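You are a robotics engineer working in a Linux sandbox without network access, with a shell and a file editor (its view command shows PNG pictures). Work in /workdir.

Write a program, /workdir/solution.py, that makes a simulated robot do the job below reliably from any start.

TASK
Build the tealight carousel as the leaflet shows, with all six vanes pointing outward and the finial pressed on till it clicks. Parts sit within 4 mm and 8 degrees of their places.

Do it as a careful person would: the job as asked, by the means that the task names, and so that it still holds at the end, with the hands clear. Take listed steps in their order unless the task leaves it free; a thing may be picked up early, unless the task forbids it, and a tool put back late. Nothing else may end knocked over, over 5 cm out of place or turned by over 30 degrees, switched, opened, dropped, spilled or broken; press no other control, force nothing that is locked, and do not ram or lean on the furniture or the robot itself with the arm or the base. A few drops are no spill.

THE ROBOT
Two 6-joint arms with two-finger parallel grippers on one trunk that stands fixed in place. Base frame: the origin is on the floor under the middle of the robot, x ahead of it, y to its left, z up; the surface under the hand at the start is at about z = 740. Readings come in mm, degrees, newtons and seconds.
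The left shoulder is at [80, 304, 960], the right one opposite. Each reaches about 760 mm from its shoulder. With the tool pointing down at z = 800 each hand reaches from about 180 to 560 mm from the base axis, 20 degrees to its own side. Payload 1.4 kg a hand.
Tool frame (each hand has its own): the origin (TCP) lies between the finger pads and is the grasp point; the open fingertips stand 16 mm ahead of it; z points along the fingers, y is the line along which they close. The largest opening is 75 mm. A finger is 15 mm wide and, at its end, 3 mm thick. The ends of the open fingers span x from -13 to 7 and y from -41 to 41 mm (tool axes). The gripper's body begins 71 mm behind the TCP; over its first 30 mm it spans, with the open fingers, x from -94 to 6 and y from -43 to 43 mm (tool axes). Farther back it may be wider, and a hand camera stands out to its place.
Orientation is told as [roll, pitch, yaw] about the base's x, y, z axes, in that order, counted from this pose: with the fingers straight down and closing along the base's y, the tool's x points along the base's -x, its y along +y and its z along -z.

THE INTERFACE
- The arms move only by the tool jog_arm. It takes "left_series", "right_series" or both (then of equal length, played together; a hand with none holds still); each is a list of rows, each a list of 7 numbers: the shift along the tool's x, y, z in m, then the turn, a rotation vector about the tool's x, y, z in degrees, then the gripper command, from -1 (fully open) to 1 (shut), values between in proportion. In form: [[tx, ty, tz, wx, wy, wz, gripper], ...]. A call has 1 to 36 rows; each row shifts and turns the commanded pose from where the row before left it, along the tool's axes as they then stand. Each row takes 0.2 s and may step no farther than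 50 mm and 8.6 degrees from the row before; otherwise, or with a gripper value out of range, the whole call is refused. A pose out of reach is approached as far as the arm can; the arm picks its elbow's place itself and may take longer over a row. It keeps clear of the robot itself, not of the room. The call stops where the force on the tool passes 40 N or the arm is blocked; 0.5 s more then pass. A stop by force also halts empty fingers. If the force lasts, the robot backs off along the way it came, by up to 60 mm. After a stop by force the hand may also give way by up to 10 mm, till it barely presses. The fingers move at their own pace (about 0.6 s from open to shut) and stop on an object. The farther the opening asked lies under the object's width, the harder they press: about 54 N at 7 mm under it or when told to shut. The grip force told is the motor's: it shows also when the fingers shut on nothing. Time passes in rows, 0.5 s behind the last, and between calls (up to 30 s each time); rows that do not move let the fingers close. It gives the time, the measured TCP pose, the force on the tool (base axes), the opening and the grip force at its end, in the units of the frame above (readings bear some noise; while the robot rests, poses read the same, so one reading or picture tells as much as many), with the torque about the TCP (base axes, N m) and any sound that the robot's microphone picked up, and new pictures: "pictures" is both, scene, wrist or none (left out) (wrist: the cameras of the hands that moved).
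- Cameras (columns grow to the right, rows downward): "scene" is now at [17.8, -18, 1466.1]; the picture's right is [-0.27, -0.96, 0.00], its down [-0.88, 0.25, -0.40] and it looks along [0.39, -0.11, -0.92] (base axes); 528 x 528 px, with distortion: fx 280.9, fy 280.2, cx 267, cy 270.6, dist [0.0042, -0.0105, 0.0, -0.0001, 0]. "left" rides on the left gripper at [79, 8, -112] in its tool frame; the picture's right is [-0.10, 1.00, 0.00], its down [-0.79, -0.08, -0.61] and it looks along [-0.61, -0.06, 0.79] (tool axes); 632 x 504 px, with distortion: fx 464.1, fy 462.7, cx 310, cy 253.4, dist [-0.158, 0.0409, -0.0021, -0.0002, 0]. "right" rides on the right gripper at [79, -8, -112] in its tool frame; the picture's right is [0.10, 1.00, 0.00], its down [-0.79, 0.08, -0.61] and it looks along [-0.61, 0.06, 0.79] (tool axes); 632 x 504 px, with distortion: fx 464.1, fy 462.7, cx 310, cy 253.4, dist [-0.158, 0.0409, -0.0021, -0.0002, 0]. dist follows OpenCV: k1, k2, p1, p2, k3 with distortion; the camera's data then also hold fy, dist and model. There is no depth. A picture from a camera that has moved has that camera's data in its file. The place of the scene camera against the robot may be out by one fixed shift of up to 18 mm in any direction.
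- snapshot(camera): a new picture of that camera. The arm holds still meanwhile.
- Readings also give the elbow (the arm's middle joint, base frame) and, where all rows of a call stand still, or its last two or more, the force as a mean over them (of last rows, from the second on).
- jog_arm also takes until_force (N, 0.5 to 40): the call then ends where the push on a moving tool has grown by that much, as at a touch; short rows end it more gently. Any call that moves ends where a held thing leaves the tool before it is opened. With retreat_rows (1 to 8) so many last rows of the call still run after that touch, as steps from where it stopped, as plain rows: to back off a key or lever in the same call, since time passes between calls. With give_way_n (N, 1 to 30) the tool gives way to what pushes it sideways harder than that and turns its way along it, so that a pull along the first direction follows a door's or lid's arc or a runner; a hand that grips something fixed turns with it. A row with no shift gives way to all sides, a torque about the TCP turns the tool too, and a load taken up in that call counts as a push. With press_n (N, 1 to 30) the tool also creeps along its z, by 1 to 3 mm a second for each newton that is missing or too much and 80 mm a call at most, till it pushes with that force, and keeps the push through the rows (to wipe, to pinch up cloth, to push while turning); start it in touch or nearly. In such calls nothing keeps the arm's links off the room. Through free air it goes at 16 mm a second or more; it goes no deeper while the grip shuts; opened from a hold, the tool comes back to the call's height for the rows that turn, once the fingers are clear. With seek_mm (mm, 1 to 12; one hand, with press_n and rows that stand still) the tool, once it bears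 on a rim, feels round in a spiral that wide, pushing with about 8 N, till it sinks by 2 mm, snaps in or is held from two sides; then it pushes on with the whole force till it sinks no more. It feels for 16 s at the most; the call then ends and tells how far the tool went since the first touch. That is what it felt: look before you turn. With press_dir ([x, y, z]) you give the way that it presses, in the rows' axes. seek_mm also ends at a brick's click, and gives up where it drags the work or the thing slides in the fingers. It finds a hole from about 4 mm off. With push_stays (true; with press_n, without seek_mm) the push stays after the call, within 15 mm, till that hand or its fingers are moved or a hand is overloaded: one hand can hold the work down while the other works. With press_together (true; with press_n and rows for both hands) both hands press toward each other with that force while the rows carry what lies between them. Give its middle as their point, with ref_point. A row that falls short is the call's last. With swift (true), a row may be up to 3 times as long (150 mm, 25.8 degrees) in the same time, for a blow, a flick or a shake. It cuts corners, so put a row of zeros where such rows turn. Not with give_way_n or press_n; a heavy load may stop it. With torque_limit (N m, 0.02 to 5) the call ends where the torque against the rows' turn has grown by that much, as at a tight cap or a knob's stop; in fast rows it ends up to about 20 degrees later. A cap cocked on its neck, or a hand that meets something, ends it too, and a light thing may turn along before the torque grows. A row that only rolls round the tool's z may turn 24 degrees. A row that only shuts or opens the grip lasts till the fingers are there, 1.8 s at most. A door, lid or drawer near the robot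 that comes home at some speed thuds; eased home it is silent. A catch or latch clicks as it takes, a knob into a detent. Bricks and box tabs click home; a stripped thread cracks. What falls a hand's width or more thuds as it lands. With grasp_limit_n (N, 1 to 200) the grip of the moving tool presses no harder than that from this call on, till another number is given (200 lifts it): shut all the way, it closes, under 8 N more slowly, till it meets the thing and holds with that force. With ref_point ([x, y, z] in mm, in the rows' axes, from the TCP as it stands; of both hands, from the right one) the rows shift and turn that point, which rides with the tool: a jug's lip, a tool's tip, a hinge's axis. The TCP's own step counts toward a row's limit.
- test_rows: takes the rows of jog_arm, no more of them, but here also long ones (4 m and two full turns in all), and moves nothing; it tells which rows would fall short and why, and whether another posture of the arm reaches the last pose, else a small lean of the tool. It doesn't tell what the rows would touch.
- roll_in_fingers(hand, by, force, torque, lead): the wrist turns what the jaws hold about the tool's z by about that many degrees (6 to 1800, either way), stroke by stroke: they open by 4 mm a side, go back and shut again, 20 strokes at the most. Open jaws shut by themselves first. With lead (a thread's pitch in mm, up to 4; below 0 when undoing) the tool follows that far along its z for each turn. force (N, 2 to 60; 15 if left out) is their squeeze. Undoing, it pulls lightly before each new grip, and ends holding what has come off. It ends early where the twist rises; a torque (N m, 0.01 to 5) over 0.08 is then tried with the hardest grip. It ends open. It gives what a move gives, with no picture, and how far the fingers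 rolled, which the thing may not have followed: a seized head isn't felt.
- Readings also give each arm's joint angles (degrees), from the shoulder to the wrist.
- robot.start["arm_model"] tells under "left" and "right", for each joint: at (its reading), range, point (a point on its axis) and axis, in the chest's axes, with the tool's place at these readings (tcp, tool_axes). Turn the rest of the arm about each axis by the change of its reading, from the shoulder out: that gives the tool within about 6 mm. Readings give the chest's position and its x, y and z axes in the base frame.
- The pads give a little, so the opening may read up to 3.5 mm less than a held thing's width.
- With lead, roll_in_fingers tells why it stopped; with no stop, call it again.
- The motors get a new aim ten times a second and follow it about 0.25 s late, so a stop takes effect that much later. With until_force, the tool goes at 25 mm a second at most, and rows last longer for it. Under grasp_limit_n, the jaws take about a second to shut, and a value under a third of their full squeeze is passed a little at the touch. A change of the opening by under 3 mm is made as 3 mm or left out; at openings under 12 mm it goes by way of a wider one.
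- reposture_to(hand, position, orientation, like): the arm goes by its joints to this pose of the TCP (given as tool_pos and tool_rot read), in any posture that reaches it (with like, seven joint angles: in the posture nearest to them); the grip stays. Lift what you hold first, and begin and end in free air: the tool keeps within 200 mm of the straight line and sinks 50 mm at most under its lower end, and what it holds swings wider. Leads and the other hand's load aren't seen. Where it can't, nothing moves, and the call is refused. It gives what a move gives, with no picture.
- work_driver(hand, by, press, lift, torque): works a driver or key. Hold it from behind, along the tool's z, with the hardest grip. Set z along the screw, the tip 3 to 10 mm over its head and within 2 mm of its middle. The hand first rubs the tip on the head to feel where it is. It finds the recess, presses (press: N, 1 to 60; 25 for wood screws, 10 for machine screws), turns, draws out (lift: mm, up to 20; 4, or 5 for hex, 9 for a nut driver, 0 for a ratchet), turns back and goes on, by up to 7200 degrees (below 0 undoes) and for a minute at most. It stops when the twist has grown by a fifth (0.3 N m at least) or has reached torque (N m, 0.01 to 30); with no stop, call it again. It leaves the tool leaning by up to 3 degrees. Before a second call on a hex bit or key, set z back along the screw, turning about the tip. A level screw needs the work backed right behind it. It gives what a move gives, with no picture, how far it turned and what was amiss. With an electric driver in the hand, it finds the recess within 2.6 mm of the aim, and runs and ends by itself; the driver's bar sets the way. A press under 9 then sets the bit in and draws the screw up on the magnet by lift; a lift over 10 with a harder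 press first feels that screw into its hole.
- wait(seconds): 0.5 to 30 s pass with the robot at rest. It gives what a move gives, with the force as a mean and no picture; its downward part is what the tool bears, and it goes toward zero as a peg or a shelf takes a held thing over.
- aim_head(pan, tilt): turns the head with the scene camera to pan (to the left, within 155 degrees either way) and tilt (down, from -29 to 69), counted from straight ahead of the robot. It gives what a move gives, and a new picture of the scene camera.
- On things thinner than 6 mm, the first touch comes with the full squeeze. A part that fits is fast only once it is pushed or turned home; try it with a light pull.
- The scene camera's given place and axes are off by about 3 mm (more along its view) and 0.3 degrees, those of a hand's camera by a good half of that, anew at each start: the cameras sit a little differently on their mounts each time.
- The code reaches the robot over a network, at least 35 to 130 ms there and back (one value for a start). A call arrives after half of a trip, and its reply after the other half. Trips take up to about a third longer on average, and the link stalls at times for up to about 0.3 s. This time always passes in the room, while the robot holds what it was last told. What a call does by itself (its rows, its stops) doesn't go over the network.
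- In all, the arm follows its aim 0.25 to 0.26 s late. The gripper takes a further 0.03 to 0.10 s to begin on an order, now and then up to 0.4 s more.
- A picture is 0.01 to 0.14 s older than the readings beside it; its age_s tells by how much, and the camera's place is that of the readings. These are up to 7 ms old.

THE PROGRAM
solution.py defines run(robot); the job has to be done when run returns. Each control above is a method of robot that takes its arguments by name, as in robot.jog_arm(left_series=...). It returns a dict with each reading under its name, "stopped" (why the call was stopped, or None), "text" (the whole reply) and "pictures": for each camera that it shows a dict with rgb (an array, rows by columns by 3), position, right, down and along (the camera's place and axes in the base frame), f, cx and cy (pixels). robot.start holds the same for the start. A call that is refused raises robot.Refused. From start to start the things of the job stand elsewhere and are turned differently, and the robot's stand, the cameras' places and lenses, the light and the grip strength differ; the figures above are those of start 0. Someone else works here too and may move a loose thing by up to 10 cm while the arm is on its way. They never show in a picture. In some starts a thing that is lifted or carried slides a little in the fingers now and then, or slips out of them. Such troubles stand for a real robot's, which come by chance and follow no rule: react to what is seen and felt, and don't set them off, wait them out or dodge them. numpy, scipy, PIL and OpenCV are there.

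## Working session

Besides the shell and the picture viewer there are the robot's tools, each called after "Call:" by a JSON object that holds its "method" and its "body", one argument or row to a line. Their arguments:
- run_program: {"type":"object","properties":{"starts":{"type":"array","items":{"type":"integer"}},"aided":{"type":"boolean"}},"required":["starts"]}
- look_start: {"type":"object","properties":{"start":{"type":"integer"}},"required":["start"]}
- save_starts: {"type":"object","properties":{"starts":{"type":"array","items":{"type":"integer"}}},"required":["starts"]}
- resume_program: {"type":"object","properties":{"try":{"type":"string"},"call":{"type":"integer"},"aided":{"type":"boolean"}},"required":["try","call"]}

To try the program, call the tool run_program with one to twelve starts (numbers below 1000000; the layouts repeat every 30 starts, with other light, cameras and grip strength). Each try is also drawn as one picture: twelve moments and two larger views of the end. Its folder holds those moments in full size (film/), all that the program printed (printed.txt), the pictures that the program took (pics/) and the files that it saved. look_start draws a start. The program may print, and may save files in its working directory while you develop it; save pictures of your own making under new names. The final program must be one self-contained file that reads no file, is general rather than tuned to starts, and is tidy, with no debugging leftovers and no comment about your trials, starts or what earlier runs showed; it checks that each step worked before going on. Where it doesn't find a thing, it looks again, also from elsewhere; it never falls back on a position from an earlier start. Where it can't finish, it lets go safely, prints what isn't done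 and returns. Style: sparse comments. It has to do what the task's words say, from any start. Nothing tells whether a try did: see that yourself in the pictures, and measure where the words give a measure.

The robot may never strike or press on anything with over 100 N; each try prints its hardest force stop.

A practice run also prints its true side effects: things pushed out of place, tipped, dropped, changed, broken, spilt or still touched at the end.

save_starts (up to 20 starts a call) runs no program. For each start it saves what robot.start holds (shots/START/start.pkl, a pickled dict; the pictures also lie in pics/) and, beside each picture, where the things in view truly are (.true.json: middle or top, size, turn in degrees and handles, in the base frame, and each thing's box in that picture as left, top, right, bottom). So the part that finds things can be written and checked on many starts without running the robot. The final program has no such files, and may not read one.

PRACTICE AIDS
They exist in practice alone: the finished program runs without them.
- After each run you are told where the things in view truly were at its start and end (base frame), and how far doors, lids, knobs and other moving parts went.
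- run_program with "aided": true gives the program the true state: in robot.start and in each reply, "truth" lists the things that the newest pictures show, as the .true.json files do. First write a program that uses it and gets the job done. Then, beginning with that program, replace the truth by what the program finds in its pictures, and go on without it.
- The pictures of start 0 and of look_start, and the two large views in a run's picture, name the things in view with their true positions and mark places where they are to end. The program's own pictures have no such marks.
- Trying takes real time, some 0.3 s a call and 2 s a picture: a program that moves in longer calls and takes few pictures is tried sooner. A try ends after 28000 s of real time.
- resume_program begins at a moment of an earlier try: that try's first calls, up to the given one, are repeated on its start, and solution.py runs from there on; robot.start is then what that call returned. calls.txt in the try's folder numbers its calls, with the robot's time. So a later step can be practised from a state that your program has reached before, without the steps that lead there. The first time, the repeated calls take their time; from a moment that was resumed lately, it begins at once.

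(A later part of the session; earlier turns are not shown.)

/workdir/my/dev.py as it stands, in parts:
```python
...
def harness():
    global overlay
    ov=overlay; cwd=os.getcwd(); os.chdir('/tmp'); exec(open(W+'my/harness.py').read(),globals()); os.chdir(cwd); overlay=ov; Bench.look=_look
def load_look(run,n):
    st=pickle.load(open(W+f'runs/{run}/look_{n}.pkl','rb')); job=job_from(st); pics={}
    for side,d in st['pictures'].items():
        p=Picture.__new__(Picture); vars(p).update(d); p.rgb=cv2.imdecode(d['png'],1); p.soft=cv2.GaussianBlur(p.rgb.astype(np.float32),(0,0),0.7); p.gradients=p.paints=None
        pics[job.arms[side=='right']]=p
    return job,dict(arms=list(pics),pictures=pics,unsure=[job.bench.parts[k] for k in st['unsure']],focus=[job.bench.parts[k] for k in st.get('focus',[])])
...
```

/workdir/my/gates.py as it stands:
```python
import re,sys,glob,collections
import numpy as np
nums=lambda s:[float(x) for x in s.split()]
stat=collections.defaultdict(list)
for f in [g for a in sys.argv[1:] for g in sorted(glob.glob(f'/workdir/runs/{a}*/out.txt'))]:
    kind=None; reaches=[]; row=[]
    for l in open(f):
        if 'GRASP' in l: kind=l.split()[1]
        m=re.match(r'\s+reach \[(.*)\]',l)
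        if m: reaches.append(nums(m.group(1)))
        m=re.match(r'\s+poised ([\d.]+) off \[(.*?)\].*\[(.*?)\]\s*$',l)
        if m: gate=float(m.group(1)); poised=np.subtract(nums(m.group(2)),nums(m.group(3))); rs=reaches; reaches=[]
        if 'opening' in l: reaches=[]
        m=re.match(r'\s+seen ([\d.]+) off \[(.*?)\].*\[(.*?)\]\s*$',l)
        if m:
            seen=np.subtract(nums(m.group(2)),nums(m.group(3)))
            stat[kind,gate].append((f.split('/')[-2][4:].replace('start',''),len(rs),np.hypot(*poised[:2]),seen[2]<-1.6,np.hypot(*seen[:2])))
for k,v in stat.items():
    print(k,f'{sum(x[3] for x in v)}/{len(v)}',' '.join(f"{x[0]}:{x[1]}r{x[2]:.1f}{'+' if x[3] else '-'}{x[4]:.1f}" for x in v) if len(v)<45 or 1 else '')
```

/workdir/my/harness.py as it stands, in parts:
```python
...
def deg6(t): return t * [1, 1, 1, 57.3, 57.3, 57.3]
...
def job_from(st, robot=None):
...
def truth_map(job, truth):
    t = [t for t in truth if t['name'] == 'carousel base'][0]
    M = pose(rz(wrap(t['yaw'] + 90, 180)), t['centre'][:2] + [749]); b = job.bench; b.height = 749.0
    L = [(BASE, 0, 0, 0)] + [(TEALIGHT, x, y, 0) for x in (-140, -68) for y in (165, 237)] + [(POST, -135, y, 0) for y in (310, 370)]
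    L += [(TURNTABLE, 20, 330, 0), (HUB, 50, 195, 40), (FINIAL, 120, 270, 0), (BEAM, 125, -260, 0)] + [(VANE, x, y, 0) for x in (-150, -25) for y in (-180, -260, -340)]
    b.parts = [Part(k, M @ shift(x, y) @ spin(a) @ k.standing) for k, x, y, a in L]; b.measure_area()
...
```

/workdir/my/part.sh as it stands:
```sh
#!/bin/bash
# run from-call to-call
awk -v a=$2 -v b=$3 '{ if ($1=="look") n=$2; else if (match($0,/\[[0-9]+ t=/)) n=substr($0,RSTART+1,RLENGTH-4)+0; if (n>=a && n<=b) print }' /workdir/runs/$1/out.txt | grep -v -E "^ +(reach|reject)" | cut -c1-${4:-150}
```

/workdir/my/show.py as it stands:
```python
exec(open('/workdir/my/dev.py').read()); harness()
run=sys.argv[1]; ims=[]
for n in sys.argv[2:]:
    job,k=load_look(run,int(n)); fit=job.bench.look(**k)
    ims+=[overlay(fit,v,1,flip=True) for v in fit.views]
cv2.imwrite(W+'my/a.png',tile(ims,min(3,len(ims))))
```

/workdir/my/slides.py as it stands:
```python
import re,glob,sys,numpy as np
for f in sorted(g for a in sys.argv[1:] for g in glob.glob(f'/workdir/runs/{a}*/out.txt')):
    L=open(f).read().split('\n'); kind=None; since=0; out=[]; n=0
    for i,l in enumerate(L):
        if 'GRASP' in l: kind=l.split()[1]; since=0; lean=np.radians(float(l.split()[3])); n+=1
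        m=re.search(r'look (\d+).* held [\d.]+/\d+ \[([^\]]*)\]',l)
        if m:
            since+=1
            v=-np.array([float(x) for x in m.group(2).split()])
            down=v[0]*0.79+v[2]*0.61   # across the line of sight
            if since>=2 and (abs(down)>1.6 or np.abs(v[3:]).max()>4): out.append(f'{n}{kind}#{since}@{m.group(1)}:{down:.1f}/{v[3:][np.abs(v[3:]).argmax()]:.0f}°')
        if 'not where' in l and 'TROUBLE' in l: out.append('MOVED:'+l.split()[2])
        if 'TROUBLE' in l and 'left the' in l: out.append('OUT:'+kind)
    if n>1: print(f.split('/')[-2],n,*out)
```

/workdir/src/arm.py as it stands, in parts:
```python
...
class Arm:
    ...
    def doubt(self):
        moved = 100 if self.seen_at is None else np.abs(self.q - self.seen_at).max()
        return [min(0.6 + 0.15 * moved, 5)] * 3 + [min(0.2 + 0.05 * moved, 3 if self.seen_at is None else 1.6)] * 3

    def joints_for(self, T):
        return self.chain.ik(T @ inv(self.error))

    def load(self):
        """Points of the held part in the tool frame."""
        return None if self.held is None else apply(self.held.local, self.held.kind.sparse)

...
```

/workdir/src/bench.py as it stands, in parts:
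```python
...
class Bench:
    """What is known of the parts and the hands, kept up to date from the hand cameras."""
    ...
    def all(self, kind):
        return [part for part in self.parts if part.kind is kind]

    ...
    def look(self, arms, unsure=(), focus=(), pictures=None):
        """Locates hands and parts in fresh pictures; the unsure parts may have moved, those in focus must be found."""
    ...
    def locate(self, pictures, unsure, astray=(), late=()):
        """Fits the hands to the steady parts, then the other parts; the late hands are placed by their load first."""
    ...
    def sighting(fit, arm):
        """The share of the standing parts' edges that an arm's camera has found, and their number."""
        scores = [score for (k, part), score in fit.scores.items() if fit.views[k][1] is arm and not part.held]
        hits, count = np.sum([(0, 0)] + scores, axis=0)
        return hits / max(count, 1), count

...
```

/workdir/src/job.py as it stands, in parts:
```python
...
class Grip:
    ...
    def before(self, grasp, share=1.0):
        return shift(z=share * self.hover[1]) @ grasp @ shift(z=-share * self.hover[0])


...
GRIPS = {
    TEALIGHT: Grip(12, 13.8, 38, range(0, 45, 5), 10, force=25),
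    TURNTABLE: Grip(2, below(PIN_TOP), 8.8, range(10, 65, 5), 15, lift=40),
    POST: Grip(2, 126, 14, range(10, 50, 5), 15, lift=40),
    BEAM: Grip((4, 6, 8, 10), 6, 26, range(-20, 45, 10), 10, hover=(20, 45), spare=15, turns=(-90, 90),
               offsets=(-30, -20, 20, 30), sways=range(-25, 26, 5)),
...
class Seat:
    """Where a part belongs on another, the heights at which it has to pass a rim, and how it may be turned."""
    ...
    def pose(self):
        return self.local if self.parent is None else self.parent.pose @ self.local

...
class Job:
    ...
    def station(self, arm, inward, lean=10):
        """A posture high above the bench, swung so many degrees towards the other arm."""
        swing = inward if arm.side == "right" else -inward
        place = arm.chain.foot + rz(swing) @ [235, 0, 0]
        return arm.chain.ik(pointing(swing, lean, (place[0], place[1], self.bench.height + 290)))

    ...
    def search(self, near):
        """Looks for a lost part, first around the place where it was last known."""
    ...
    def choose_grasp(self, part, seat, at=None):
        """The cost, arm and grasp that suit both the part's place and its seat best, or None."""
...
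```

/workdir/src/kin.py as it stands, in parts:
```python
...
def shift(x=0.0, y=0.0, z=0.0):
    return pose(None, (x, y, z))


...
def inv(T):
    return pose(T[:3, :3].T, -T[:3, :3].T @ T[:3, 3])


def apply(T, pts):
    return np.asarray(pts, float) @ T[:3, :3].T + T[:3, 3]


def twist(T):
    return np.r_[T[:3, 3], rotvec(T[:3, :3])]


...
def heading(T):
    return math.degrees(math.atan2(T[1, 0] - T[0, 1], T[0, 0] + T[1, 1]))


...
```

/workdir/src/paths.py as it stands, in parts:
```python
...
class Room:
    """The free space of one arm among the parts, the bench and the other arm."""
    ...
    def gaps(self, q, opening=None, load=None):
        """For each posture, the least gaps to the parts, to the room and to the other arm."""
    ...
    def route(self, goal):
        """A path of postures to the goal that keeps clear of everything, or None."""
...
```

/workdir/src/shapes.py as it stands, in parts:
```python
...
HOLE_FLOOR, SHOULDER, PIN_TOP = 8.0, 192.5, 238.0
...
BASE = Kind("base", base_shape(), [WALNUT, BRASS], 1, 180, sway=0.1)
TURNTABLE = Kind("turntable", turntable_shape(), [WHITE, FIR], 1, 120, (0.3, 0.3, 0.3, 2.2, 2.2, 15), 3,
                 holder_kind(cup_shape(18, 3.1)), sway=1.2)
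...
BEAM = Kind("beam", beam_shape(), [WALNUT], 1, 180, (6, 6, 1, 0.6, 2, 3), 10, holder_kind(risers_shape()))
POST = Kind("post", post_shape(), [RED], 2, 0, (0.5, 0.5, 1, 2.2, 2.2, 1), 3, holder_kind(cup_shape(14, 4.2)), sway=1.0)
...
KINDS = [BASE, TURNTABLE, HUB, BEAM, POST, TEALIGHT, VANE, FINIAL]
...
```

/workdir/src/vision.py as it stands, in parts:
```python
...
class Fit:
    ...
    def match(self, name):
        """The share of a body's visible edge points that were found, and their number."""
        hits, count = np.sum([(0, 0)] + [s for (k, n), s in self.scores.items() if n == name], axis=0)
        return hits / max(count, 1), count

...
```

Call:
{"method": "run_program", "body": {
  "starts": [19,20,50,4,80,9],
  "aided": true
}}

```text
start 19: the program ran to its end; ended at 1971 s after 816 calls; force stops 0; side effects: none; picture: runs/028_start19/film.png
truly, at the start (base frame, mm): carousel base middle [470.0, -43.0, 763.0], turned -89.0 degrees; tree turntable middle [484.0, 288.0, 871.0], turned -89.0 degrees; tealight middle [327.0, 120.0, 757.0], turned -89.0 degrees; tealight middle [326.0, 192.0, 757.0], turned -89.0 degrees; tealight middle [399.0, 121.0, 757.0], turned -89.0 degrees; tealight middle [398.0, 193.0, 757.0], turned -89.0 degrees; turned post middle [329.0, 265.0, 836.0], turned -89.0 degrees; turned post middle [328.0, 325.0, 836.0], turned -89.0 degrees; top beam middle [600.0, -300.0, 765.0], turned -89.0 degrees; spoked hub middle [516.0, 153.0, 767.0], turned -79.0 degrees; fan vane middle [360.0, -225.0, 769.0], turned 1.0 degrees; fan vane middle [361.0, -305.0, 769.0], turned 1.0 degrees; fan vane middle [363.0, -385.0, 769.0], turned 1.0 degrees; fan vane middle [485.0, -223.0, 769.0], turned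 1.0 degrees; fan vane middle [486.0, -303.0, 769.0], turned 1.0 degrees; fan vane middle [488.0, -382.0, 769.0], turned 1.0 degrees
truly, at the end (base frame, mm): carousel base middle [470.0, -43.0, 763.0], turned -89.0 degrees; tree turntable middle [471.0, -42.0, 876.0], turned -97.0 degrees; tealight middle [535.0, 14.0, 779.0], turned -57.0 degrees; tealight middle [538.0, -98.0, 779.0], turned -138.0 degrees; tealight middle [402.0, 12.0, 779.0], turned -99.0 degrees; tealight middle [406.0, -99.0, 779.0], turned -120.0 degrees; turned post middle [469.0, 37.0, 841.0], turned -109.0 degrees; turned post middle [472.0, -123.0, 841.0], turned -109.0 degrees; top beam middle [471.0, -43.0, 917.0], turned -89.0 degrees; spoked hub middle [471.0, -43.0, 967.0], turned -89.0 degrees; fan vane middle [473.0, -115.0, 967.0], turned -89.0 degrees; fan vane middle [535.0, -77.0, 967.0], turned -29.0 degrees; fan vane middle [533.0, -5.0, 967.0], turned 31.0 degrees; fan vane middle [469.0, 30.0, 967.0], turned 91.0 degrees; fan vane middle [407.0, -8.0, 967.0], turned 151.0 degrees; fan vane middle [409.0, -81.0, 967.0], turned -149.0 degrees
AGAIN 669 ['vane'] 1 -303.3055270287858
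VERIFY 816 [-0.    0.02 -0.  ] -0.4218454941023424 [] [] beam [471. -43.] -89.0 hub [471. -43.] -89.0 turn [471. -42.] -97.0
undone [] 816 t 1970 real 1947 cpu 431

start 20: the program ran to its end; ended at 1831 s after 750 calls; force stops 0; side effects: none; picture: runs/028_start20/film.png
truly, at the start (base frame, mm): carousel base middle [411.0, -176.0, 763.0], turned -90.0 degrees; tree turntable middle [431.0, 154.0, 871.0], turned -90.0 degrees; tealight middle [271.0, -12.0, 757.0], turned -90.0 degrees; tealight middle [271.0, 60.0, 757.0], turned -90.0 degrees; tealight middle [343.0, -12.0, 757.0], turned -90.0 degrees; tealight middle [343.0, 60.0, 757.0], turned -90.0 degrees; turned post middle [276.0, 133.0, 836.0], turned -90.0 degrees; turned post middle [276.0, 193.0, 836.0], turned -90.0 degrees; top beam middle [537.0, -436.0, 765.0], turned -90.0 degrees; spoked hub middle [461.0, 19.0, 767.0], turned -80.0 degrees; fan vane middle [298.0, -357.0, 769.0], turned 0.0 degrees; fan vane middle [298.0, -437.0, 769.0], turned 0.0 degrees; fan vane middle [299.0, -517.0, 769.0], turned 0.0 degrees; fan vane middle [423.0, -356.0, 769.0], turned 0.0 degrees; fan vane middle [423.0, -436.0, 769.0], turned 0.0 degrees; fan vane middle [424.0, -516.0, 769.0], turned 0.0 degrees
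truly, at the end (base frame, mm): carousel base middle [412.0, -176.0, 763.0], turned -90.0 degrees; tree turntable middle [412.0, -176.0, 876.0], turned -96.0 degrees; tealight middle [477.0, -233.0, 779.0], turned -123.0 degrees; tealight middle [477.0, -120.0, 779.0], turned -127.0 degrees; tealight middle [347.0, -233.0, 779.0], turned -117.0 degrees; tealight middle [346.0, -121.0, 779.0], turned -104.0 degrees; turned post middle [412.0, -96.0, 841.0], turned -120.0 degrees; turned post middle [412.0, -256.0, 841.0], turned -151.0 degrees; top beam middle [412.0, -176.0, 917.0], turned -90.0 degrees; spoked hub middle [412.0, -176.0, 967.0], turned -30.0 degrees; fan vane middle [413.0, -249.0, 967.0], turned -90.0 degrees; fan vane middle [475.0, -212.0, 967.0], turned -30.0 degrees; fan vane middle [475.0, -140.0, 967.0], turned 30.0 degrees; fan vane middle [349.0, -140.0, 967.0], turned 150.0 degrees; fan vane middle [350.0, -213.0, 967.0], turned -150.0 degrees; fan vane middle [412.0, -104.0, 967.0], turned 90.0 degrees
TROUBLE 22 the hand doesn't get to the tealight
VERIFY 750 [ 0.23 -0.54 -0.  ] -0.36817028330909807 [] [] beam [ 412. -176.] -90.0 hub [ 412. -176.] -30.0 turn [ 412. -176.] -96.0
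undone [] 750 t 1831 real 1882 cpu 427

start 50: the program ran to its end; ended at 1787 s after 703 calls; force stops 0; side effects: none; picture: runs/028_start50/film.png
truly, at the start (base frame, mm): carousel base middle [411.0, -176.0, 763.0], turned -90.0 degrees; tree turntable middle [431.0, 154.0, 871.0], turned -90.0 degrees; tealight middle [271.0, -12.0, 757.0], turned -90.0 degrees; tealight middle [271.0, 60.0, 757.0], turned -90.0 degrees; tealight middle [343.0, -12.0, 757.0], turned -90.0 degrees; tealight middle [343.0, 60.0, 757.0], turned -90.0 degrees; turned post middle [276.0, 133.0, 836.0], turned -90.0 degrees; turned post middle [276.0, 193.0, 836.0], turned -90.0 degrees; top beam middle [537.0, -436.0, 765.0], turned -90.0 degrees; spoked hub middle [461.0, 19.0, 767.0], turned -80.0 degrees; fan vane middle [298.0, -357.0, 769.0], turned 0.0 degrees; fan vane middle [298.0, -437.0, 769.0], turned 0.0 degrees; fan vane middle [299.0, -517.0, 769.0], turned 0.0 degrees; fan vane middle [423.0, -356.0, 769.0], turned 0.0 degrees; fan vane middle [423.0, -436.0, 769.0], turned 0.0 degrees; fan vane middle [424.0, -516.0, 769.0], turned 0.0 degrees
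truly, at the end (base frame, mm): carousel base middle [412.0, -176.0, 763.0], turned -90.0 degrees; tree turntable middle [412.0, -176.0, 876.0], turned -155.0 degrees; tealight middle [478.0, -121.0, 779.0], turned -140.0 degrees; tealight middle [478.0, -231.0, 779.0], turned -146.0 degrees; tealight middle [346.0, -232.0, 779.0], turned -126.0 degrees; tealight middle [346.0, -121.0, 779.0], turned -124.0 degrees; turned post middle [412.0, -257.0, 841.0], turned -139.0 degrees; turned post middle [412.0, -97.0, 841.0], turned -132.0 degrees; top beam middle [412.0, -177.0, 917.0], turned -90.0 degrees; spoked hub middle [412.0, -176.0, 967.0], turned -29.0 degrees; fan vane middle [476.0, -212.0, 967.0], turned -29.0 degrees; fan vane middle [349.0, -141.0, 967.0], turned 151.0 degrees; fan vane middle [475.0, -140.0, 967.0], turned 31.0 degrees; fan vane middle [350.0, -214.0, 967.0], turned -149.0 degrees; fan vane middle [411.0, -104.0, 967.0], turned 91.0 degrees; fan vane middle [413.0, -249.0, 967.0], turned -89.0 degrees
TROUBLE 48 the tealight is not where it was
TROUBLE 121 the hand doesn't get to the tealight
VERIFY 703 [ 0.16 -0.33 -0.  ] -0.7511343366761594 [] [] beam [ 412. -177.] -90.0 hub [ 412. -176.] -29.0 turn [ 412. -176.] -155.0
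undone [] 703 t 1786 real 1705 cpu 370

start 4: the program ran to its end; ended at 515 s after 183 calls; force stops 0; side effects: none; picture: runs/028_start4/film.png
truly, at the start (base frame, mm): carousel base middle [464.0, -127.0, 763.0], turned -89.0 degrees; tree turntable middle [480.0, 204.0, 871.0], turned -89.0 degrees; tealight middle [322.0, 37.0, 757.0], turned -89.0 degrees; tealight middle [321.0, 109.0, 757.0], turned -89.0 degrees; tealight middle [394.0, 38.0, 757.0], turned -89.0 degrees; tealight middle [393.0, 110.0, 757.0], turned -89.0 degrees; turned post middle [325.0, 182.0, 836.0], turned -89.0 degrees; turned post middle [324.0, 242.0, 836.0], turned -89.0 degrees; top beam middle [592.0, -385.0, 765.0], turned -89.0 degrees; spoked hub middle [511.0, 69.0, 767.0], turned -79.0 degrees; fan vane middle [353.0, -308.0, 769.0], turned 1.0 degrees; fan vane middle [354.0, -388.0, 769.0], turned 1.0 degrees; fan vane middle [355.0, -468.0, 769.0], turned 1.0 degrees; fan vane middle [478.0, -306.0, 769.0], turned 1.0 degrees; fan vane middle [479.0, -386.0, 769.0], turned 1.0 degrees; fan vane middle [480.0, -466.0, 769.0], turned 1.0 degrees
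truly, at the end (base frame, mm): carousel base middle [464.0, -127.0, 763.0], turned -89.0 degrees; tree turntable middle [464.0, -127.0, 876.0], turned -149.0 degrees; tealight middle [530.0, -69.0, 779.0], turned -118.0 degrees; tealight middle [530.0, -182.0, 779.0], turned -88.0 degrees; tealight middle [398.0, -70.0, 779.0], turned -119.0 degrees; tealight middle [398.0, -184.0, 779.0], turned -110.0 degrees; turned post middle [325.0, 182.0, 836.0], turned -89.0 degrees; turned post middle [324.0, 242.0, 836.0], turned -89.0 degrees; top beam middle [592.0, -385.0, 765.0], turned -89.0 degrees; spoked hub middle [511.0, 69.0, 767.0], turned -79.0 degrees; fan vane middle [353.0, -308.0, 769.0], turned 1.0 degrees; fan vane middle [354.0, -388.0, 769.0], turned 1.0 degrees; fan vane middle [355.0, -468.0, 769.0], turned 1.0 degrees; fan vane middle [478.0, -306.0, 769.0], turned 1.0 degrees; fan vane middle [479.0, -386.0, 769.0], turned 1.0 degrees; fan vane middle [480.0, -466.0, 769.0], turned 1.0 degrees
TROUBLE 177 the right arm finds no way
TROUBLE 178 the right arm finds no way
TROUBLE 179 the right arm finds no way
TROUBLE 180 the right arm finds no way
TROUBLE 181 the right arm finds no way
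TROUBLE 182 the right arm finds no way
FAILED posts the right arm finds no way
undone ['hub: 0 of 1 in place', 'beam: 0 of 1 in place', 'post: 0 of 2 in place', 'vane: 0 of 6 in place', 'finial: 0 of 1 in place'] 183 t 515 real 511 cpu 175

start 80: the program ran to its end; ended at 2191 s after 902 calls; force stops 0; side effects: none; picture: runs/028_start80/film.png
truly, at the start (base frame, mm): carousel base middle [412.0, -176.0, 763.0], turned -90.0 degrees; tree turntable middle [431.0, 154.0, 871.0], turned -90.0 degrees; tealight middle [271.0, -12.0, 757.0], turned -90.0 degrees; tealight middle [271.0, 60.0, 757.0], turned -90.0 degrees; tealight middle [343.0, -11.0, 757.0], turned -90.0 degrees; tealight middle [343.0, 61.0, 757.0], turned -90.0 degrees; turned post middle [276.0, 133.0, 836.0], turned -90.0 degrees; turned post middle [276.0, 193.0, 836.0], turned -90.0 degrees; top beam middle [537.0, -436.0, 765.0], turned -90.0 degrees; spoked hub middle [461.0, 19.0, 767.0], turned -80.0 degrees; fan vane middle [298.0, -357.0, 769.0], turned 0.0 degrees; fan vane middle [299.0, -437.0, 769.0], turned 0.0 degrees; fan vane middle [299.0, -517.0, 769.0], turned 0.0 degrees; fan vane middle [423.0, -356.0, 769.0], turned 0.0 degrees; fan vane middle [424.0, -436.0, 769.0], turned 0.0 degrees; fan vane middle [424.0, -516.0, 769.0], turned 0.0 degrees
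truly, at the end (base frame, mm): carousel base middle [412.0, -176.0, 763.0], turned -90.0 degrees; tree turntable middle [412.0, -176.0, 876.0], turned -154.0 degrees; tealight middle [478.0, -232.0, 779.0], turned -133.0 degrees; tealight middle [479.0, -119.0, 779.0], turned -123.0 degrees; tealight middle [345.0, -233.0, 779.0], turned -117.0 degrees; tealight middle [346.0, -120.0, 779.0], turned -109.0 degrees; turned post middle [412.0, -96.0, 841.0], turned -119.0 degrees; turned post middle [412.0, -256.0, 841.0], turned -150.0 degrees; top beam middle [413.0, -176.0, 917.0], turned -90.0 degrees; spoked hub middle [412.0, -176.0, 967.0], turned -31.0 degrees; fan vane middle [411.0, -249.0, 967.0], turned -91.0 degrees; fan vane middle [474.0, -213.0, 967.0], turned -31.0 degrees; fan vane middle [476.0, -141.0, 967.0], turned 29.0 degrees; fan vane middle [350.0, -139.0, 967.0], turned 149.0 degrees; fan vane middle [413.0, -104.0, 967.0], turned 89.0 degrees; fan vane middle [349.0, -211.0, 967.0], turned -151.0 degrees
TROUBLE 77 the right arm was stopped: out of reach
TROUBLE 663 the finial is not where it was
TROUBLE 776 the finial doesn't go in
TROUBLE 843 the finial doesn't go in
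VERIFY 902 [ 0.34 -0.29 -0.  ] 0.9731800089809894 [] [] beam [ 413. -176.] -90.0 hub [ 412. -176.] -31.0 turn [ 412. -176.] -154.0
undone [] 902 t 2191 real 2201 cpu 544

start 9: the program ran to its end; ended at 1726 s after 676 calls; force stops 0; side effects: none; picture: runs/028_start9/film.png
truly, at the start (base frame, mm): carousel base middle [517.0, -187.0, 763.0], turned -89.0 degrees; tree turntable middle [533.0, 144.0, 871.0], turned -89.0 degrees; tealight middle [375.0, -23.0, 757.0], turned -89.0 degrees; tealight middle [374.0, 49.0, 757.0], turned -89.0 degrees; tealight middle [447.0, -22.0, 757.0], turned -89.0 degrees; tealight middle [446.0, 50.0, 757.0], turned -89.0 degrees; turned post middle [379.0, 122.0, 836.0], turned -89.0 degrees; turned post middle [378.0, 182.0, 836.0], turned -89.0 degrees; top beam middle [644.0, -445.0, 765.0], turned -89.0 degrees; spoked hub middle [565.0, 9.0, 767.0], turned -79.0 degrees; fan vane middle [405.0, -368.0, 769.0], turned 1.0 degrees; fan vane middle [406.0, -448.0, 769.0], turned 1.0 degrees; fan vane middle [407.0, -528.0, 769.0], turned 1.0 degrees; fan vane middle [530.0, -366.0, 769.0], turned 1.0 degrees; fan vane middle [531.0, -446.0, 769.0], turned 1.0 degrees; fan vane middle [532.0, -526.0, 769.0], turned 1.0 degrees
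truly, at the end (base frame, mm): carousel base middle [517.0, -187.0, 763.0], turned -89.0 degrees; tree turntable middle [517.0, -186.0, 876.0], turned -95.0 degrees; tealight middle [583.0, -130.0, 779.0], turned -121.0 degrees; tealight middle [584.0, -242.0, 779.0], turned -140.0 degrees; tealight middle [451.0, -243.0, 779.0], turned -123.0 degrees; tealight middle [450.0, -131.0, 779.0], turned -112.0 degrees; turned post middle [516.0, -107.0, 841.0], turned -120.0 degrees; turned post middle [518.0, -267.0, 841.0], turned -152.0 degrees; top beam middle [517.0, -187.0, 917.0], turned -89.0 degrees; spoked hub middle [517.0, -186.0, 967.0], turned -30.0 degrees; fan vane middle [517.0, -114.0, 967.0], turned 90.0 degrees; fan vane middle [455.0, -150.0, 967.0], turned 150.0 degrees; fan vane middle [455.0, -223.0, 967.0], turned -150.0 degrees; fan vane middle [518.0, -259.0, 967.0], turned -90.0 degrees; fan vane middle [580.0, -150.0, 967.0], turned 30.0 degrees; fan vane middle [580.0, -222.0, 967.0], turned -30.0 degrees
VERIFY 676 [-0.29  0.31 -0.  ] 0.41798124328397535 [] [] beam [ 517. -187.] -89.0 hub [ 517. -186.] -30.0 turn [ 517. -186.] -95.0
undone [] 676 t 1726 real 1790 cpu 437
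```

```bash
cd /workdir; cat > my/t1.py <<'EOF'
exec(open('/workdir/my/dev.py').read()); harness()
for d in sorted(glob.glob(W+'runs/02[78]*')):
    f=max(glob.glob(d+'/state_*.pkl'),key=lambda f:int(f.split('_')[-1][:-4])); j=job_from(pickle.load(open(f,'rb')))
    print(d[-11:],[round(heading(j.bench.all(k)[0].pose)) for k in (BASE,TURNTABLE)],end='; ')
job=job_from(pickle.load(open(W+'runs/028_start4/state_178.pkl','rb'))); b=job.bench
base=b.all(BASE)[0]
for y in (-80,80):
  for part in b.all(POST):
    seat=Seat(POST,base,shift(0,y,8),[14]); c=job.choose_grasp(part,seat)
    if c:
        arm=c[1]; T=GRIPS[POST].before(part.pose@c[2]); q=arm.joints_for(T); room=Room(b,arm)
        print('\n',y,part.pose[:2,3],arm.side,round(c[0]),q,'gaps',room.gaps(q),room.gaps(arm.q),'alone',Room(b,arm,[part],alone=True).gaps(q,GRIPS[POST].opening),arm.opening,room.route(q) is not None)
print([a.q for a in job.arms],[job.station(a,-25) for a in job.arms])
EOF
python my/t1.py; my/part.sh 028_start4 170 179
```

```text
027_start13 [0, -66]; 027_start19 [-179, 119]; 027_start20 [0, 60]; 027_start24 [180, 116]; 028_start19 [-179, 112]; 028_start20 [-180, 114]; /028_start4 [0, 61]; 028_start50 [0, 55]; 028_start80 [0, 56]; /028_start9 [-179, 115]; 
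 -80 [327.08 184.37] right 9 [59.98 31.86 79.22 34.12 86.23  0.76] gaps [[ 32.05 123.44 125.46]] [[ 39.83  62.17 476.35]] alone [[ 75.54 123.44    inf]] 40.3 True

 -80 [326.05 244.78] right 22 [ 69.78  37.32  76.85  23.48 107.63  22.92] gaps [[18.94 64.53 77.06]] [[ 39.83  62.17 476.35]] alone [[19.07 64.53   inf]] 40.3 False

 80 [327.08 184.37] left 7 [-21.96 -21.02 133.36  37.94  92.84   5.88] gaps [[ 24.89  23.19 320.68]] [[   inf 108.52 476.35]] alone [[26.04 23.19   inf]] 21.8 True

 80 [326.05 244.78] left 8 [ -9.36 -26.14 136.39  39.98  94.4    8.92] gaps [[ 24.89   5.97 373.81]] [[   inf 108.52 476.35]] alone [[54.05  5.97   inf]] 21.8 True
[array([25.57, -7.65, 98.33, 78.12, 90.67,  0.37]), array([  1.2 ,  22.54, 116.16,  29.07,  59.85, -65.08])] [array([25. , -6.3, 96.9, 79.4, 90. , -0. ]), array([-25.  ,  -6.32,  96.92,  79.4 ,  90.  ,   0.  ])]
  look 171 l 621/682 d=0.5mm,0.2° r 683/830 d=0.3mm,0.1° held 0.89/548 [ 0.4  0.1  0.   0.1 -0.2  0.2] 0.5s
    sunk off [ 0.33 -0.5  -0.85] tilt [-0.19 -0.01] yaw 60.2 
  look 175 l 802/864 d=2.0mm,0.2° r 1084/1255 d=0.8mm,0.2° 0.7s
 END off [ 0.12 -0.45 -0.48] tilt [-0.04 -0.4 ] yaw 60.5 (np.float64(0.9126506024096386), np.int64(664)) beam [ 592. -385.] -89.0 hub [511.  69.] -79.
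STEP posts 175 real 359 cpu 81
 GRASP post right 45.0 40.28 [175 t=401]
 TROUBLE the right arm finds no way [177 t=411]
 GRASP post right 45.0 40.28 [177 t=411]
 TROUBLE the right arm finds no way [178 t=427]
 GRASP post right 45.0 40.28 [178 t=427]
 TROUBLE the right arm finds no way [179 t=444]
 GRASP post right 40.0 60.28 [179 t=444]
```

```bash
cd /workdir && python my/gates.py 028 | grep -E "beam|finial|hub" | cut -c1-900; python my/gates.py 028 | cut -d' ' -f1-3; python my/slides.py 028; awk '/GRASP tealight/{n++} n==1' runs/028_start20/out.txt | head -24 | cut -c1-120; grep -B12 "TROUBLE the right arm was" runs/028_start80/out.txt | cut -c1-260 | tail -7
```

```text
('beam', 84.0) 5/5 19:2r1.2+0.5 20:2r0.7+0.4 50:3r0.8+0.9 80:2r0.9+0.9 9:3r0.4+0.8
('beam', 38.5) 5/21 19:2r0.5-3.1 19:3r0.5-5.8 19:2r0.4-6.4 19:3r1.0+0.5 20:1r1.1-6.1 20:1r0.2-5.4 20:1r0.7-6.4 20:1r0.4-4.5 20:1r0.8-4.7 20:1r0.8+1.7 50:3r0.5-6.4 50:2r0.6-3.6 50:3r0.9-3.7 50:3r1.0-7.1 50:2r1.1+0.9 80:1r0.1-4.7 80:1r0.5-5.3 80:2r0.9-3.5 80:1r1.0+0.6 9:2r0.6-5.8 9:2r1.3+0.6
('beam', 14.0) 5/12 19:1r0.8+0.6 20:1r2.0-1.2 20:1r0.7+1.1 50:1r0.3-4.1 50:1r1.8-6.8 50:2r1.7+0.7 80:1r0.8-2.1 80:1r1.9+2.0 9:3r0.9-2.5 9:1r1.0-3.4 9:1r1.2-3.5 9:2r2.7+0.5
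('hub', 45.5) 5/5 19:2r1.4+0.8 20:3r1.1+0.6 50:3r1.1+0.6 80:2r0.8+0.4 9:3r1.0+0.1
('finial', 10.9) 5/28 19:2r1.2+0.5 20:2r1.2+1.8 50:3r0.7+0.4 80:1r0.3-0.4 80:1r3.0-1.2 80:1r2.6-0.8 80:1r3.5-0.8 80:1r3.6-1.0 80:3r3.6-1.0 80:1r3.4-0.8 80:1r3.0-0.6 80:1r3.0-0.7 80:1r4.4-1.7 80:2r0.8-0.9 80:3r2.7-1.3 80:1r2.9-0.6 80:1r2.7-0.4 80:1r3.1-1.0 80:1r4.0-0.6 80:1r3.5-1.1 80:1r3.0-1.0 80:1r3.8-1.1 80:1r2.9-0.5 80:1r0.5+0.2 9:3r1.0-1.3 9:1r0.5-0.7 9:2r1.2-1.6 9:1r0.7+0.6
('tealight', 6.2) 24/26
('turntable', 14.0) 6/8
('post', 14.0) 10/12
('beam', 84.0) 5/5
('beam', 38.5) 5/21
('beam', 14.0) 5/12
('hub', 45.5) 5/5
('vane', 15.6) 40/52
('finial', 10.9) 5/28
028_start19 20
028_start20 20 6turntable#3@166:5.9/-0°
028_start4 11
028_start50 19 MOVED:tealight
028_start80 22 MOVED:finial
028_start9 17
 GRASP tealight right 0.0 16.95 [14 t=32]
  look 17 r 571/1140 d=0.0mm,0.0° base0:0.27/116 tealight3:0.55/108 post11:0.08/204 tealight12:0.48/137 tealight13:0.49/
  look 19 r 294/701 d=0.0mm,0.0° hub1:0.34/35 post11:0.01/113 tealight14:0.18/164 1.5s
      reach [ -0.72  -1.47 -10.16]
      reach [-0.8  -1.24 -9.32]
  look 22 r 402/675 d=19.4mm,2.9° tealight14:0.33/180 1.5s
 TROUBLE the hand doesn't get to the tealight [22 t=55]
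  look 71 r 664/795 d=11.4mm,0.9° 0.6s
  look 73 r 494/603 d=1.2mm,0.1° 0.3s
      reach [-0.53 -0.6  -0.04]
  look 75 r 383/489 d=0.3mm,0.2° 0.6s
    opening 36.7 [ 0.33  0.77 -0.19] 
  text 77 right hand out of reach, approached as far as the arm can: row 10 (row 10: the arm would meet the other arm; short by 4.0 mm and 0.0 degrees)
 TROUBLE the right arm was stopped: out of reach [77 t=196]
```

```bash
cd /workdir && cat > my/t2.py <<'EOF'
exec(open('/workdir/my/dev.py').read()); harness()
import re
for run in sys.argv[1:]:
    L=open(W+f'runs/{run}/out.txt').read().split('\n'); print(run)
    looks=[(i,int(l.split()[1])) for i,l in enumerate(L) if l.startswith('  look')]
    for i,l in enumerate(L):
        if re.match(r'\s+(poised|seen) 38.5',l):
            n=[n for j,n in looks if j<i][-1]; n2=[n for j,n in looks if j>i][0]
            job,k=load_look(run,n); fit=job.bench.look(**k); b=job.bench; B=inv(shift(*b.all(BASE)[0].pose[:3,3]))
            beam=(B@b.all(BEAM)[0].pose)[:3,3]; rod=apply(B@b.all(TURNTABLE)[0].pose,(0,0,SHOULDER))
            print('  ',l.split()[0],n,'beam',beam[:2].round(1),'spindle',rod[:2].round(1),'rel',(beam-rod).round(1),end='\n' if 'seen' in l else '')
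EOF
python my/t2.py 028_start20 028_start50 028_start19
```

```text
028_start20
   poised 270 beam [-1.3  0.1] spindle [ 0.3 -0.7] rel [-1.6  0.7  6. ]   seen 273 beam [5.2 1.7] spindle [4.6 1.4] rel [0.6 0.3 0.2]
   poised 276 beam [-1.   0.9] spindle [ 0.1 -0.7] rel [-1.1  1.6  5.8]   seen 279 beam [4.5 1.6] spindle [4.6 1.2] rel [-0.1  0.4  0.1]
   poised 282 beam [-1.1  0.1] spindle [-0.9  1.3] rel [-0.1 -1.2  6.2]   seen 285 beam [5.1 3.2] spindle [4.5 2.1] rel [0.6 1.  0.3]
   poised 288 beam [-0.8  0.3] spindle [-0.  -0.5] rel [-0.8  0.8  6.7]   seen 291 beam [3.6 1.6] spindle [5.3 0.5] rel [-1.7  1.1 -0. ]
   poised 294 beam [-0.9  1.5] spindle [-0.1 -0.1] rel [-0.9  1.5  6.2]   seen 297 beam [3.5 2.3] spindle [4.3 1.9] rel [-0.9  0.3  0.2]
   poised 300 beam [-1.3  0.1] spindle [-0.8  1.1] rel [-0.5 -1.   6.8]   seen 303 beam [ 0.1 -0.6] spindle [-0.8  1.2] rel [ 0.9 -1.7 -3.4]
028_start50
   poised 298 beam [0.1 1. ] spindle [-0.1  0.9] rel [0.2 0.1 6.9]   seen 301 beam [5.8 2.7] spindle [5.9 3.5] rel [-0.1 -0.7  0.1]
   poised 305 beam [-0.4  1.5] spindle [-0.4  1.4] rel [-0.   0.1  5.9]   seen 308 beam [3. 2.] spindle [3.7 1.3] rel [-0.7  0.7  0.1]
   poised 313 beam [-1.1  0.5] spindle [-0.5  1.4] rel [-0.6 -0.9  5.6]   seen 316 beam [2.1 3.6] spindle [2.9 1.5] rel [-0.9  2.1  0.3]
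   poised 321 beam [0.4 1.4] spindle [-0.9 -0.4] rel [1.3 1.8 6.2]   seen 324 beam [6.1 3.7] spindle [6.7 1.9] rel [-0.6  1.9  0.7]
   poised 328 beam [-1.4  0.4] spindle [-0.7  1.7] rel [-0.7 -1.3  5.9]   seen 331 beam [-0.5 -0.1] spindle [-0.6  1.6] rel [ 0.1 -1.7 -4.7]
028_start19
   poised 271 beam [0.3 0.5] spindle [0.2 0.7] rel [ 0.1 -0.2  7.8]   seen 274 beam [2.8 2.2] spindle [3.2 1.2] rel [-0.4  1.  -0.1]
   poised 279 beam [0.3 1.2] spindle [ 0.3 -0.1] rel [0.1 1.3 5.1]   seen 282 beam [5.2 3.4] spindle [5.3 2.8] rel [-0.1  0.6  0.3]
   poised 286 beam [-0.2  1.2] spindle [0.8 0.2] rel [-1.   1.   5.7]   seen 289 beam [5.4 4.1] spindle [6.1 2.9] rel [-0.6  1.2  0.3]
   poised 294 beam [-0.2 -0.1] spindle [0.7 0.3] rel [-0.9 -0.5  7.7]   seen 297 beam [-0.5  1. ] spindle [0.7 0.3] rel [-1.2  0.7 -3.6]
```

```bash
cd /workdir && my/part.sh 028_start80 700 742 130 | grep -v "look" | head -30; python my/show.py 028_start20 17 19
```

```text
    opening 18.8 [-1.41  0.54 -1.72] 
    hover off [ 9.03 -1.48 39.74] tilt [ 0.89 -0.34] yaw -139.2 2 
    poised 10.9 off [-0.16 -0.23 16.45] tilt [-0.18 -0.33] yaw -140.3 [ 0.   0.  10.9] 
    tap [-0.12 -2.54  1.3 ] [1.2 0.2 2.2] 
    seen 10.9 off [-0.24 -0.26 12.36] tilt [-0.27  1.62] yaw -140.0 [ 0.   0.  10.9] 
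    poised 10.9 off [ 0.3  -2.94 16.64] tilt [0.26 0.02] yaw -140.2 [ 0.   0.  10.9] 
    tap [ 0.59 -2.01  1.15] [2.2 1.  3.3] 
    seen 10.9 off [ 0.3   1.12 12.3 ] tilt [-0.53  1.73] yaw -140.1 [ 0.   0.  10.9] 
    poised 10.9 off [ 1.06 -2.39 16.23] tilt [-0.03 -1.13] yaw -140.0 [ 0.   0.  10.9] 
    tap [ 0.78 -2.96  1.09] [ 0.5 -0.1  2.5] 
    seen 10.9 off [ 0.37 -0.76 12.44] tilt [-0.42  2.22] yaw -139.9 [ 0.   0.  10.9] 
    poised 10.9 off [ 1.84 -3.03 16.85] tilt [ 0.24 -0.6 ] yaw -140.3 [ 0.   0.  10.9] 
    tap [ 1.26 -2.7   1.39] [0.9 0.3 1.2] 
    seen 10.9 off [ 0.39  0.71 12.48] tilt [-0.67  2.31] yaw -140.0 [ 0.   0.  10.9] 
    poised 10.9 off [ 0.14 -3.59 16.19] tilt [ 0.24 -0.84] yaw -140.0 [ 0.   0.  10.9] 
    tap [ 1.23 -2.59  1.24] [0.3 0.1 3.8] 
```

View /workdir/my/a.png

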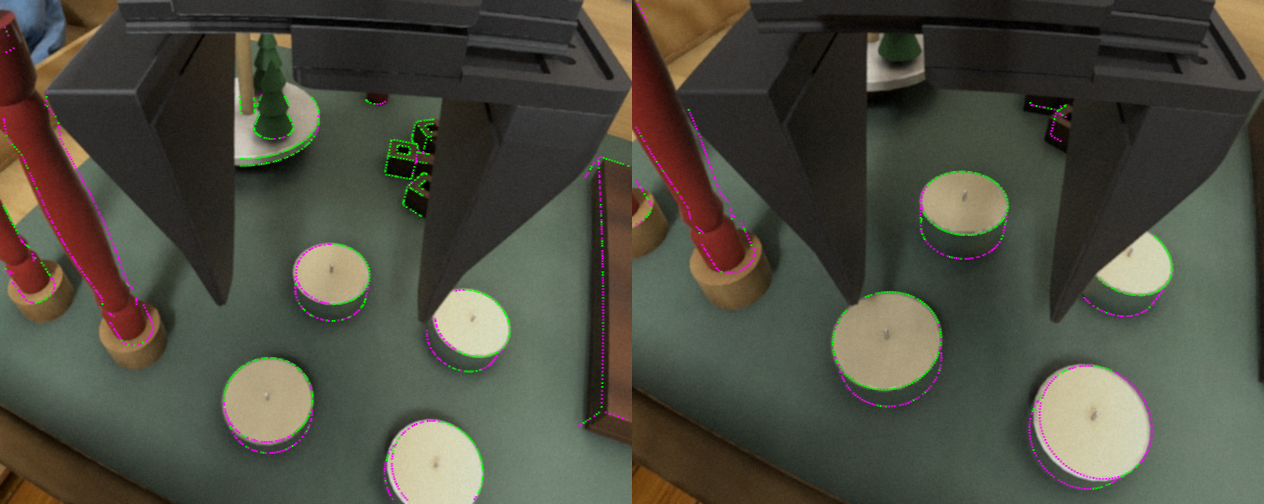

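```bash
cd /workdir && head -32 runs/028_start20/out.txt | grep -v reject | cut -c1-170; cat > my/maperr.py <<'EOF'
exec(open('/workdir/my/dev.py').read()); harness()
import copy,re
def maperr(job,s):
    class J: pass
    j=J(); j.bench=Bench(job.arms); truth_map(j,[t for f in glob.glob(W+f'shots/{s%30}/pics/*.true.json') for t in json.load(open(f))['things']])
    P=[p for p in job.bench.parts if p.parent is None and p.kind in KINDS]
    A=np.array([p.pose[:3,3] for p in P]); B=np.array([min((q.pose[:3,3] for q in j.bench.all(p.kind)),key=lambda x:np.linalg.norm(x-p.pose[:3,3])) for p in P])
    ok=np.linalg.norm(A-B,axis=1)<45; A,B=A[ok],B[ok]
    R=Rotation.align_vectors(B-B.mean(0),A-A.mean(0))[0]; e=R.apply(A-A.mean(0))-(B-B.mean(0))
    return f"shift {(A-B).mean(0).round(1)} rot {R.as_rotvec(degrees=True).round(1)} scale {np.sqrt(((A-A.mean(0))**2).sum()/((B-B.mean(0))**2).sum()):.3f} worst "+' '.join(f"{p.kind.name[:4]}{x.round(0)}" for p,x in sorted(zip([p for p,o in zip(P,ok) if o],e),key=lambda t:-np.linalg.norm(t[1]))[:3])
if __name__=='__main__':
  for d in [d for a in sys.argv[1:] for d in sorted(glob.glob(W+f'runs/{a}*'))]:
    n=int(re.search(r'STEP tealights (\d+)',open(d+'/out.txt').read()).group(1))
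    n=min(k for k in (int(f.split('_')[-1][:-4]) for f in glob.glob(d+'/look_*.pkl')) if k>n)
    print(d[-11:],n,maperr(job_from(pickle.load(open(d+f'/look_{n}.pkl','rb'))),int(d.split('start')[-1])))
EOF
python my/maperr.py 027 028
```

```text
STEP finding the parts 0 real 0 cpu 1
  look 2 r 0/0 d=0.0mm,0.0° 0.0s
    survey right 25.0 ['base', 'turntable', 'hub', 'beam', 'post', 'tealight', 'vane', 'finial'] [] 
  look 4 r 0/0 d=0.0mm,0.0° 0.0s
      found base [ 428. -167.] [  0.98 659.     0.96   0.76   0.98]
      found hub [471.  22.] [  0.93 357.     0.88   0.76   1.  ]
      found beam [ 543. -439.] [  0.97 178.     0.8    0.84   0.75]
      found tealight [356.  -9.] [ 0.83 41.    0.72  0.88  1.  ]
      found vane [ 397. -354.] [  0.84 120.     0.79   0.84   1.  ]
      found vane [ 392. -518.] [  0.89 131.     0.88   0.86   1.  ]
      found vane [ 396. -437.] [  0.78 125.     0.72   0.78   1.  ]
      found vane [ 271. -340.] [ 0.91 54.    0.87  0.86  1.  ]
    survey right 0.0 ['turntable', 'post', 'tealight', 'vane', 'finial'] ['hub', 'beam', 'tealight', 'vane', 'vane', 'vane', 'vane'] 
  look 6 r 797/871 d=4.1mm,0.4° 0.4s
      found vane [ 266. -437.] [  0.93 106.     0.91   0.89   1.  ]
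      found vane [ 266. -520.] [  0.86 148.     0.73   0.9    1.  ]
    survey right -25.0 ['turntable', 'post', 'tealight', 'finial'] ['hub', 'tealight', 'vane', 'vane'] 
  look 8 r 764/862 d=3.1mm,0.7° 0.4s
    survey right -48.0 ['turntable', 'post', 'tealight', 'finial'] ['hub', 'tealight'] 
  look 10 l 802/858 d=2.2mm,1.1° 0.8s
      found turntable [434. 151.] [  0.9  414.     0.82   0.67   1.  ]
      found post [280. 129.] [  0.9  115.     0.84   0.73   1.  ]
      found tealight [275.  56.] [ 0.69 78.    0.66  0.98  1.  ]
      found tealight [347.  55.] [ 0.9  51.    0.78  0.97  0.87]
      found tealight [275. -15.] [ 0.81 73.    0.71  0.92  1.  ]
    survey left -45.0 ['post', 'finial'] ['turntable', 'post', 'tealight', 'tealight', 'tealight'] 
  look 12 l 1263/1394 d=1.7mm,0.5° 0.7s
      found post [278. 186.] [ 0.94 94.    0.9   0.64  1.  ]
      found finial [534.  90.] [ 1.   17.    1.    0.86  0.78]
    survey left -20.0 [] ['post', 'finial'] 
  look 14 l 785/880 d=2.1mm,0.6° tealight13:0.36/55 0.5s
    survey left 5.0 [] [] 
027_start13 23 shift [ 1.4  0.1 -0.2] rot [ 0.  -0.   0.5] scale 1.002 worst post[0. 1. 0.] post[0. 1. 0.] vane[ 0. -1. -0.]
027_start19 19 shift [ 2.8 -1.  -1.7] rot [ 0.  -0.   0.2] scale 1.001 worst post[-0.  1.  0.] post[-0.  1.  0.] vane[-0. -1.  0.]
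027_start20 17 shift [ 1.8 -1.8  0. ] rot [ 0.   0.  -0.1] scale 1.001 worst post[-0.  1.  0.] turn[-0.  1.  0.] vane[ 0. -1. -0.]
027_start24 15 shift [ 2.  -0.5 -2.1] rot [ 0.  -0.   0.1] scale 1.001 worst turn[-0.  1.  0.] vane[ 0. -1. -0.] fini[1. 0. 0.]
028_start19 19 shift [ 2.8 -1.  -1.7] rot [ 0.  -0.   0.3] scale 1.001 worst post[-0.  1.  0.] vane[-0. -1.  0.] post[-0.  1.  0.]
028_start20 17 shift [ 2.  -2.9  0.2] rot [ 0.  -0.  -0.2] scale 1.000 worst hub[ 1. -0.  0.] post[-1.  0.  0.] turn[-1.  0.  0.]
/028_start4 19 shift [ 2.9  2.2 -3.1] rot [ 0.  -0.   0.2] scale 1.000 worst post[-0.  1.  0.] base[ 0. -1. -0.] vane[ 1.  1. -0.]
028_start50 17 shift [ 1.7 -2.  -0.5] rot [ 0.  -0.  -0.2] scale 1.002 worst vane[ 0. -1. -0.] post[-0.  1.  0.] vane[ 0. -1. -0.]
028_start80 35 shift [ 1.9 -1.   0.8] rot [ 0.  -0.  -0.3] scale 1.002 worst teal[ 0.  1. -0.] post[0. 1. 0.] vane[ 0. -1. -0.]
/028_start9 15 shift [ 0.6  1.  -2.5] rot [ 0.  -0.   0.2] scale 1.001 worst turn[-0.  1.  0.] base[-1.  0. -0.] fini[1. 0. 0.]
```

```bash
cd /workdir && cat > my/t3.py <<'EOF'
exec(open('/workdir/my/dev.py').read()); harness()
import re
bad=[]; big=[]
for d in sorted(glob.glob(W+'runs/02[678]*')):
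    for l in open(d+'/out.txt'):
        if l.startswith('  look'):
            for m in re.finditer(r' ([lr]) (\d+)/(\d+) d=([\d.]+)mm,([\d.]+)',l):
                h,c=int(m[2]),int(m[3])
                if c>30 and h/c<0.68: bad.append(f"{d[-11:].strip('/')}@{l.split()[1]}{m[1]}:{h}/{c}")
                if float(m[4])>10: big.append(f"{m[4]}/{m[5]}")
print(len(bad),*bad); print(*big)
job,k=load_look('028_start20',22); job.bench.look(**k); E=job.arms[1].error
job,k=load_look('028_start20',17); b=job.bench; arm=job.arms[1]; print('true change',deg6(twist(inv(arm.error)@E)),arm.doubt())
for astray in ([],[arm]):
    fit=b.locate(k['pictures'],[],astray); print(b.sighting(fit,arm),deg6(twist(inv(arm.pose)@fit.poses[arm])))
EOF
python my/t3.py
```

```text
22 027_start13@177r:0/33 027_start13@185r:8/38 027_start13@190r:10/75 027_start13@193r:15/75 027_start13@196r:16/144 027_start13@200r:151/318 027_start13@334r:258/389 027_start13@724r:755/1133 027_start20@258r:282/421 028_start19@609r:449/677 028_start20@17r:571/1140 028_start20@19r:294/701 028_start20@22r:402/675 028_start50@22r:387/576 028_start50@168r:10/154 028_start50@173r:34/225 028_start50@176r:41/311 028_start50@180r:21/181 028_start50@183r:22/298 028_start50@187r:72/437 028_start80@638r:763/1125 028_start80@663r:109/178
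12.2/2.2 23.2/3.1 24.5/3.5 11.6/1.3 17.7/2.9 12.0/1.8 12.9/1.3 18.9/5.5 13.2/3.7 19.4/2.9 10.1/1.5 10.2/0.7 12.8/0.6 10.8/1.2 12.1/4.0 10.4/2.0 11.3/3.4 12.1/0.8 10.2/1.6 18.2/1.1 12.4/0.7 15.5/1.5 15.3/2.9 10.3/1.2 11.6/1.3 12.3/3.9 12.2/3.5 11.3/1.8 10.2/0.4 11.9/3.1 14.1/0.8 11.4/0.9 12.0/1.4 11.0/3.9 10.3/1.3 10.1/2.9 11.6/3.2 10.6/0.7 10.9/1.0 20.1/6.0 11.0/2.1
true change [ -7.03 -17.91   1.76   2.74  -0.75  -0.03] [5, 5, 5, 1.6, 1.6, 1.6]
(np.float64(0.39933444259567386), np.int64(1202)) [ -8.   -10.38  -8.44   1.53   0.55   2.12]
(np.float64(0.5701598579040853), np.int64(1126)) [ -7.31 -17.04  -0.79   1.71  -0.78   0.44]
```

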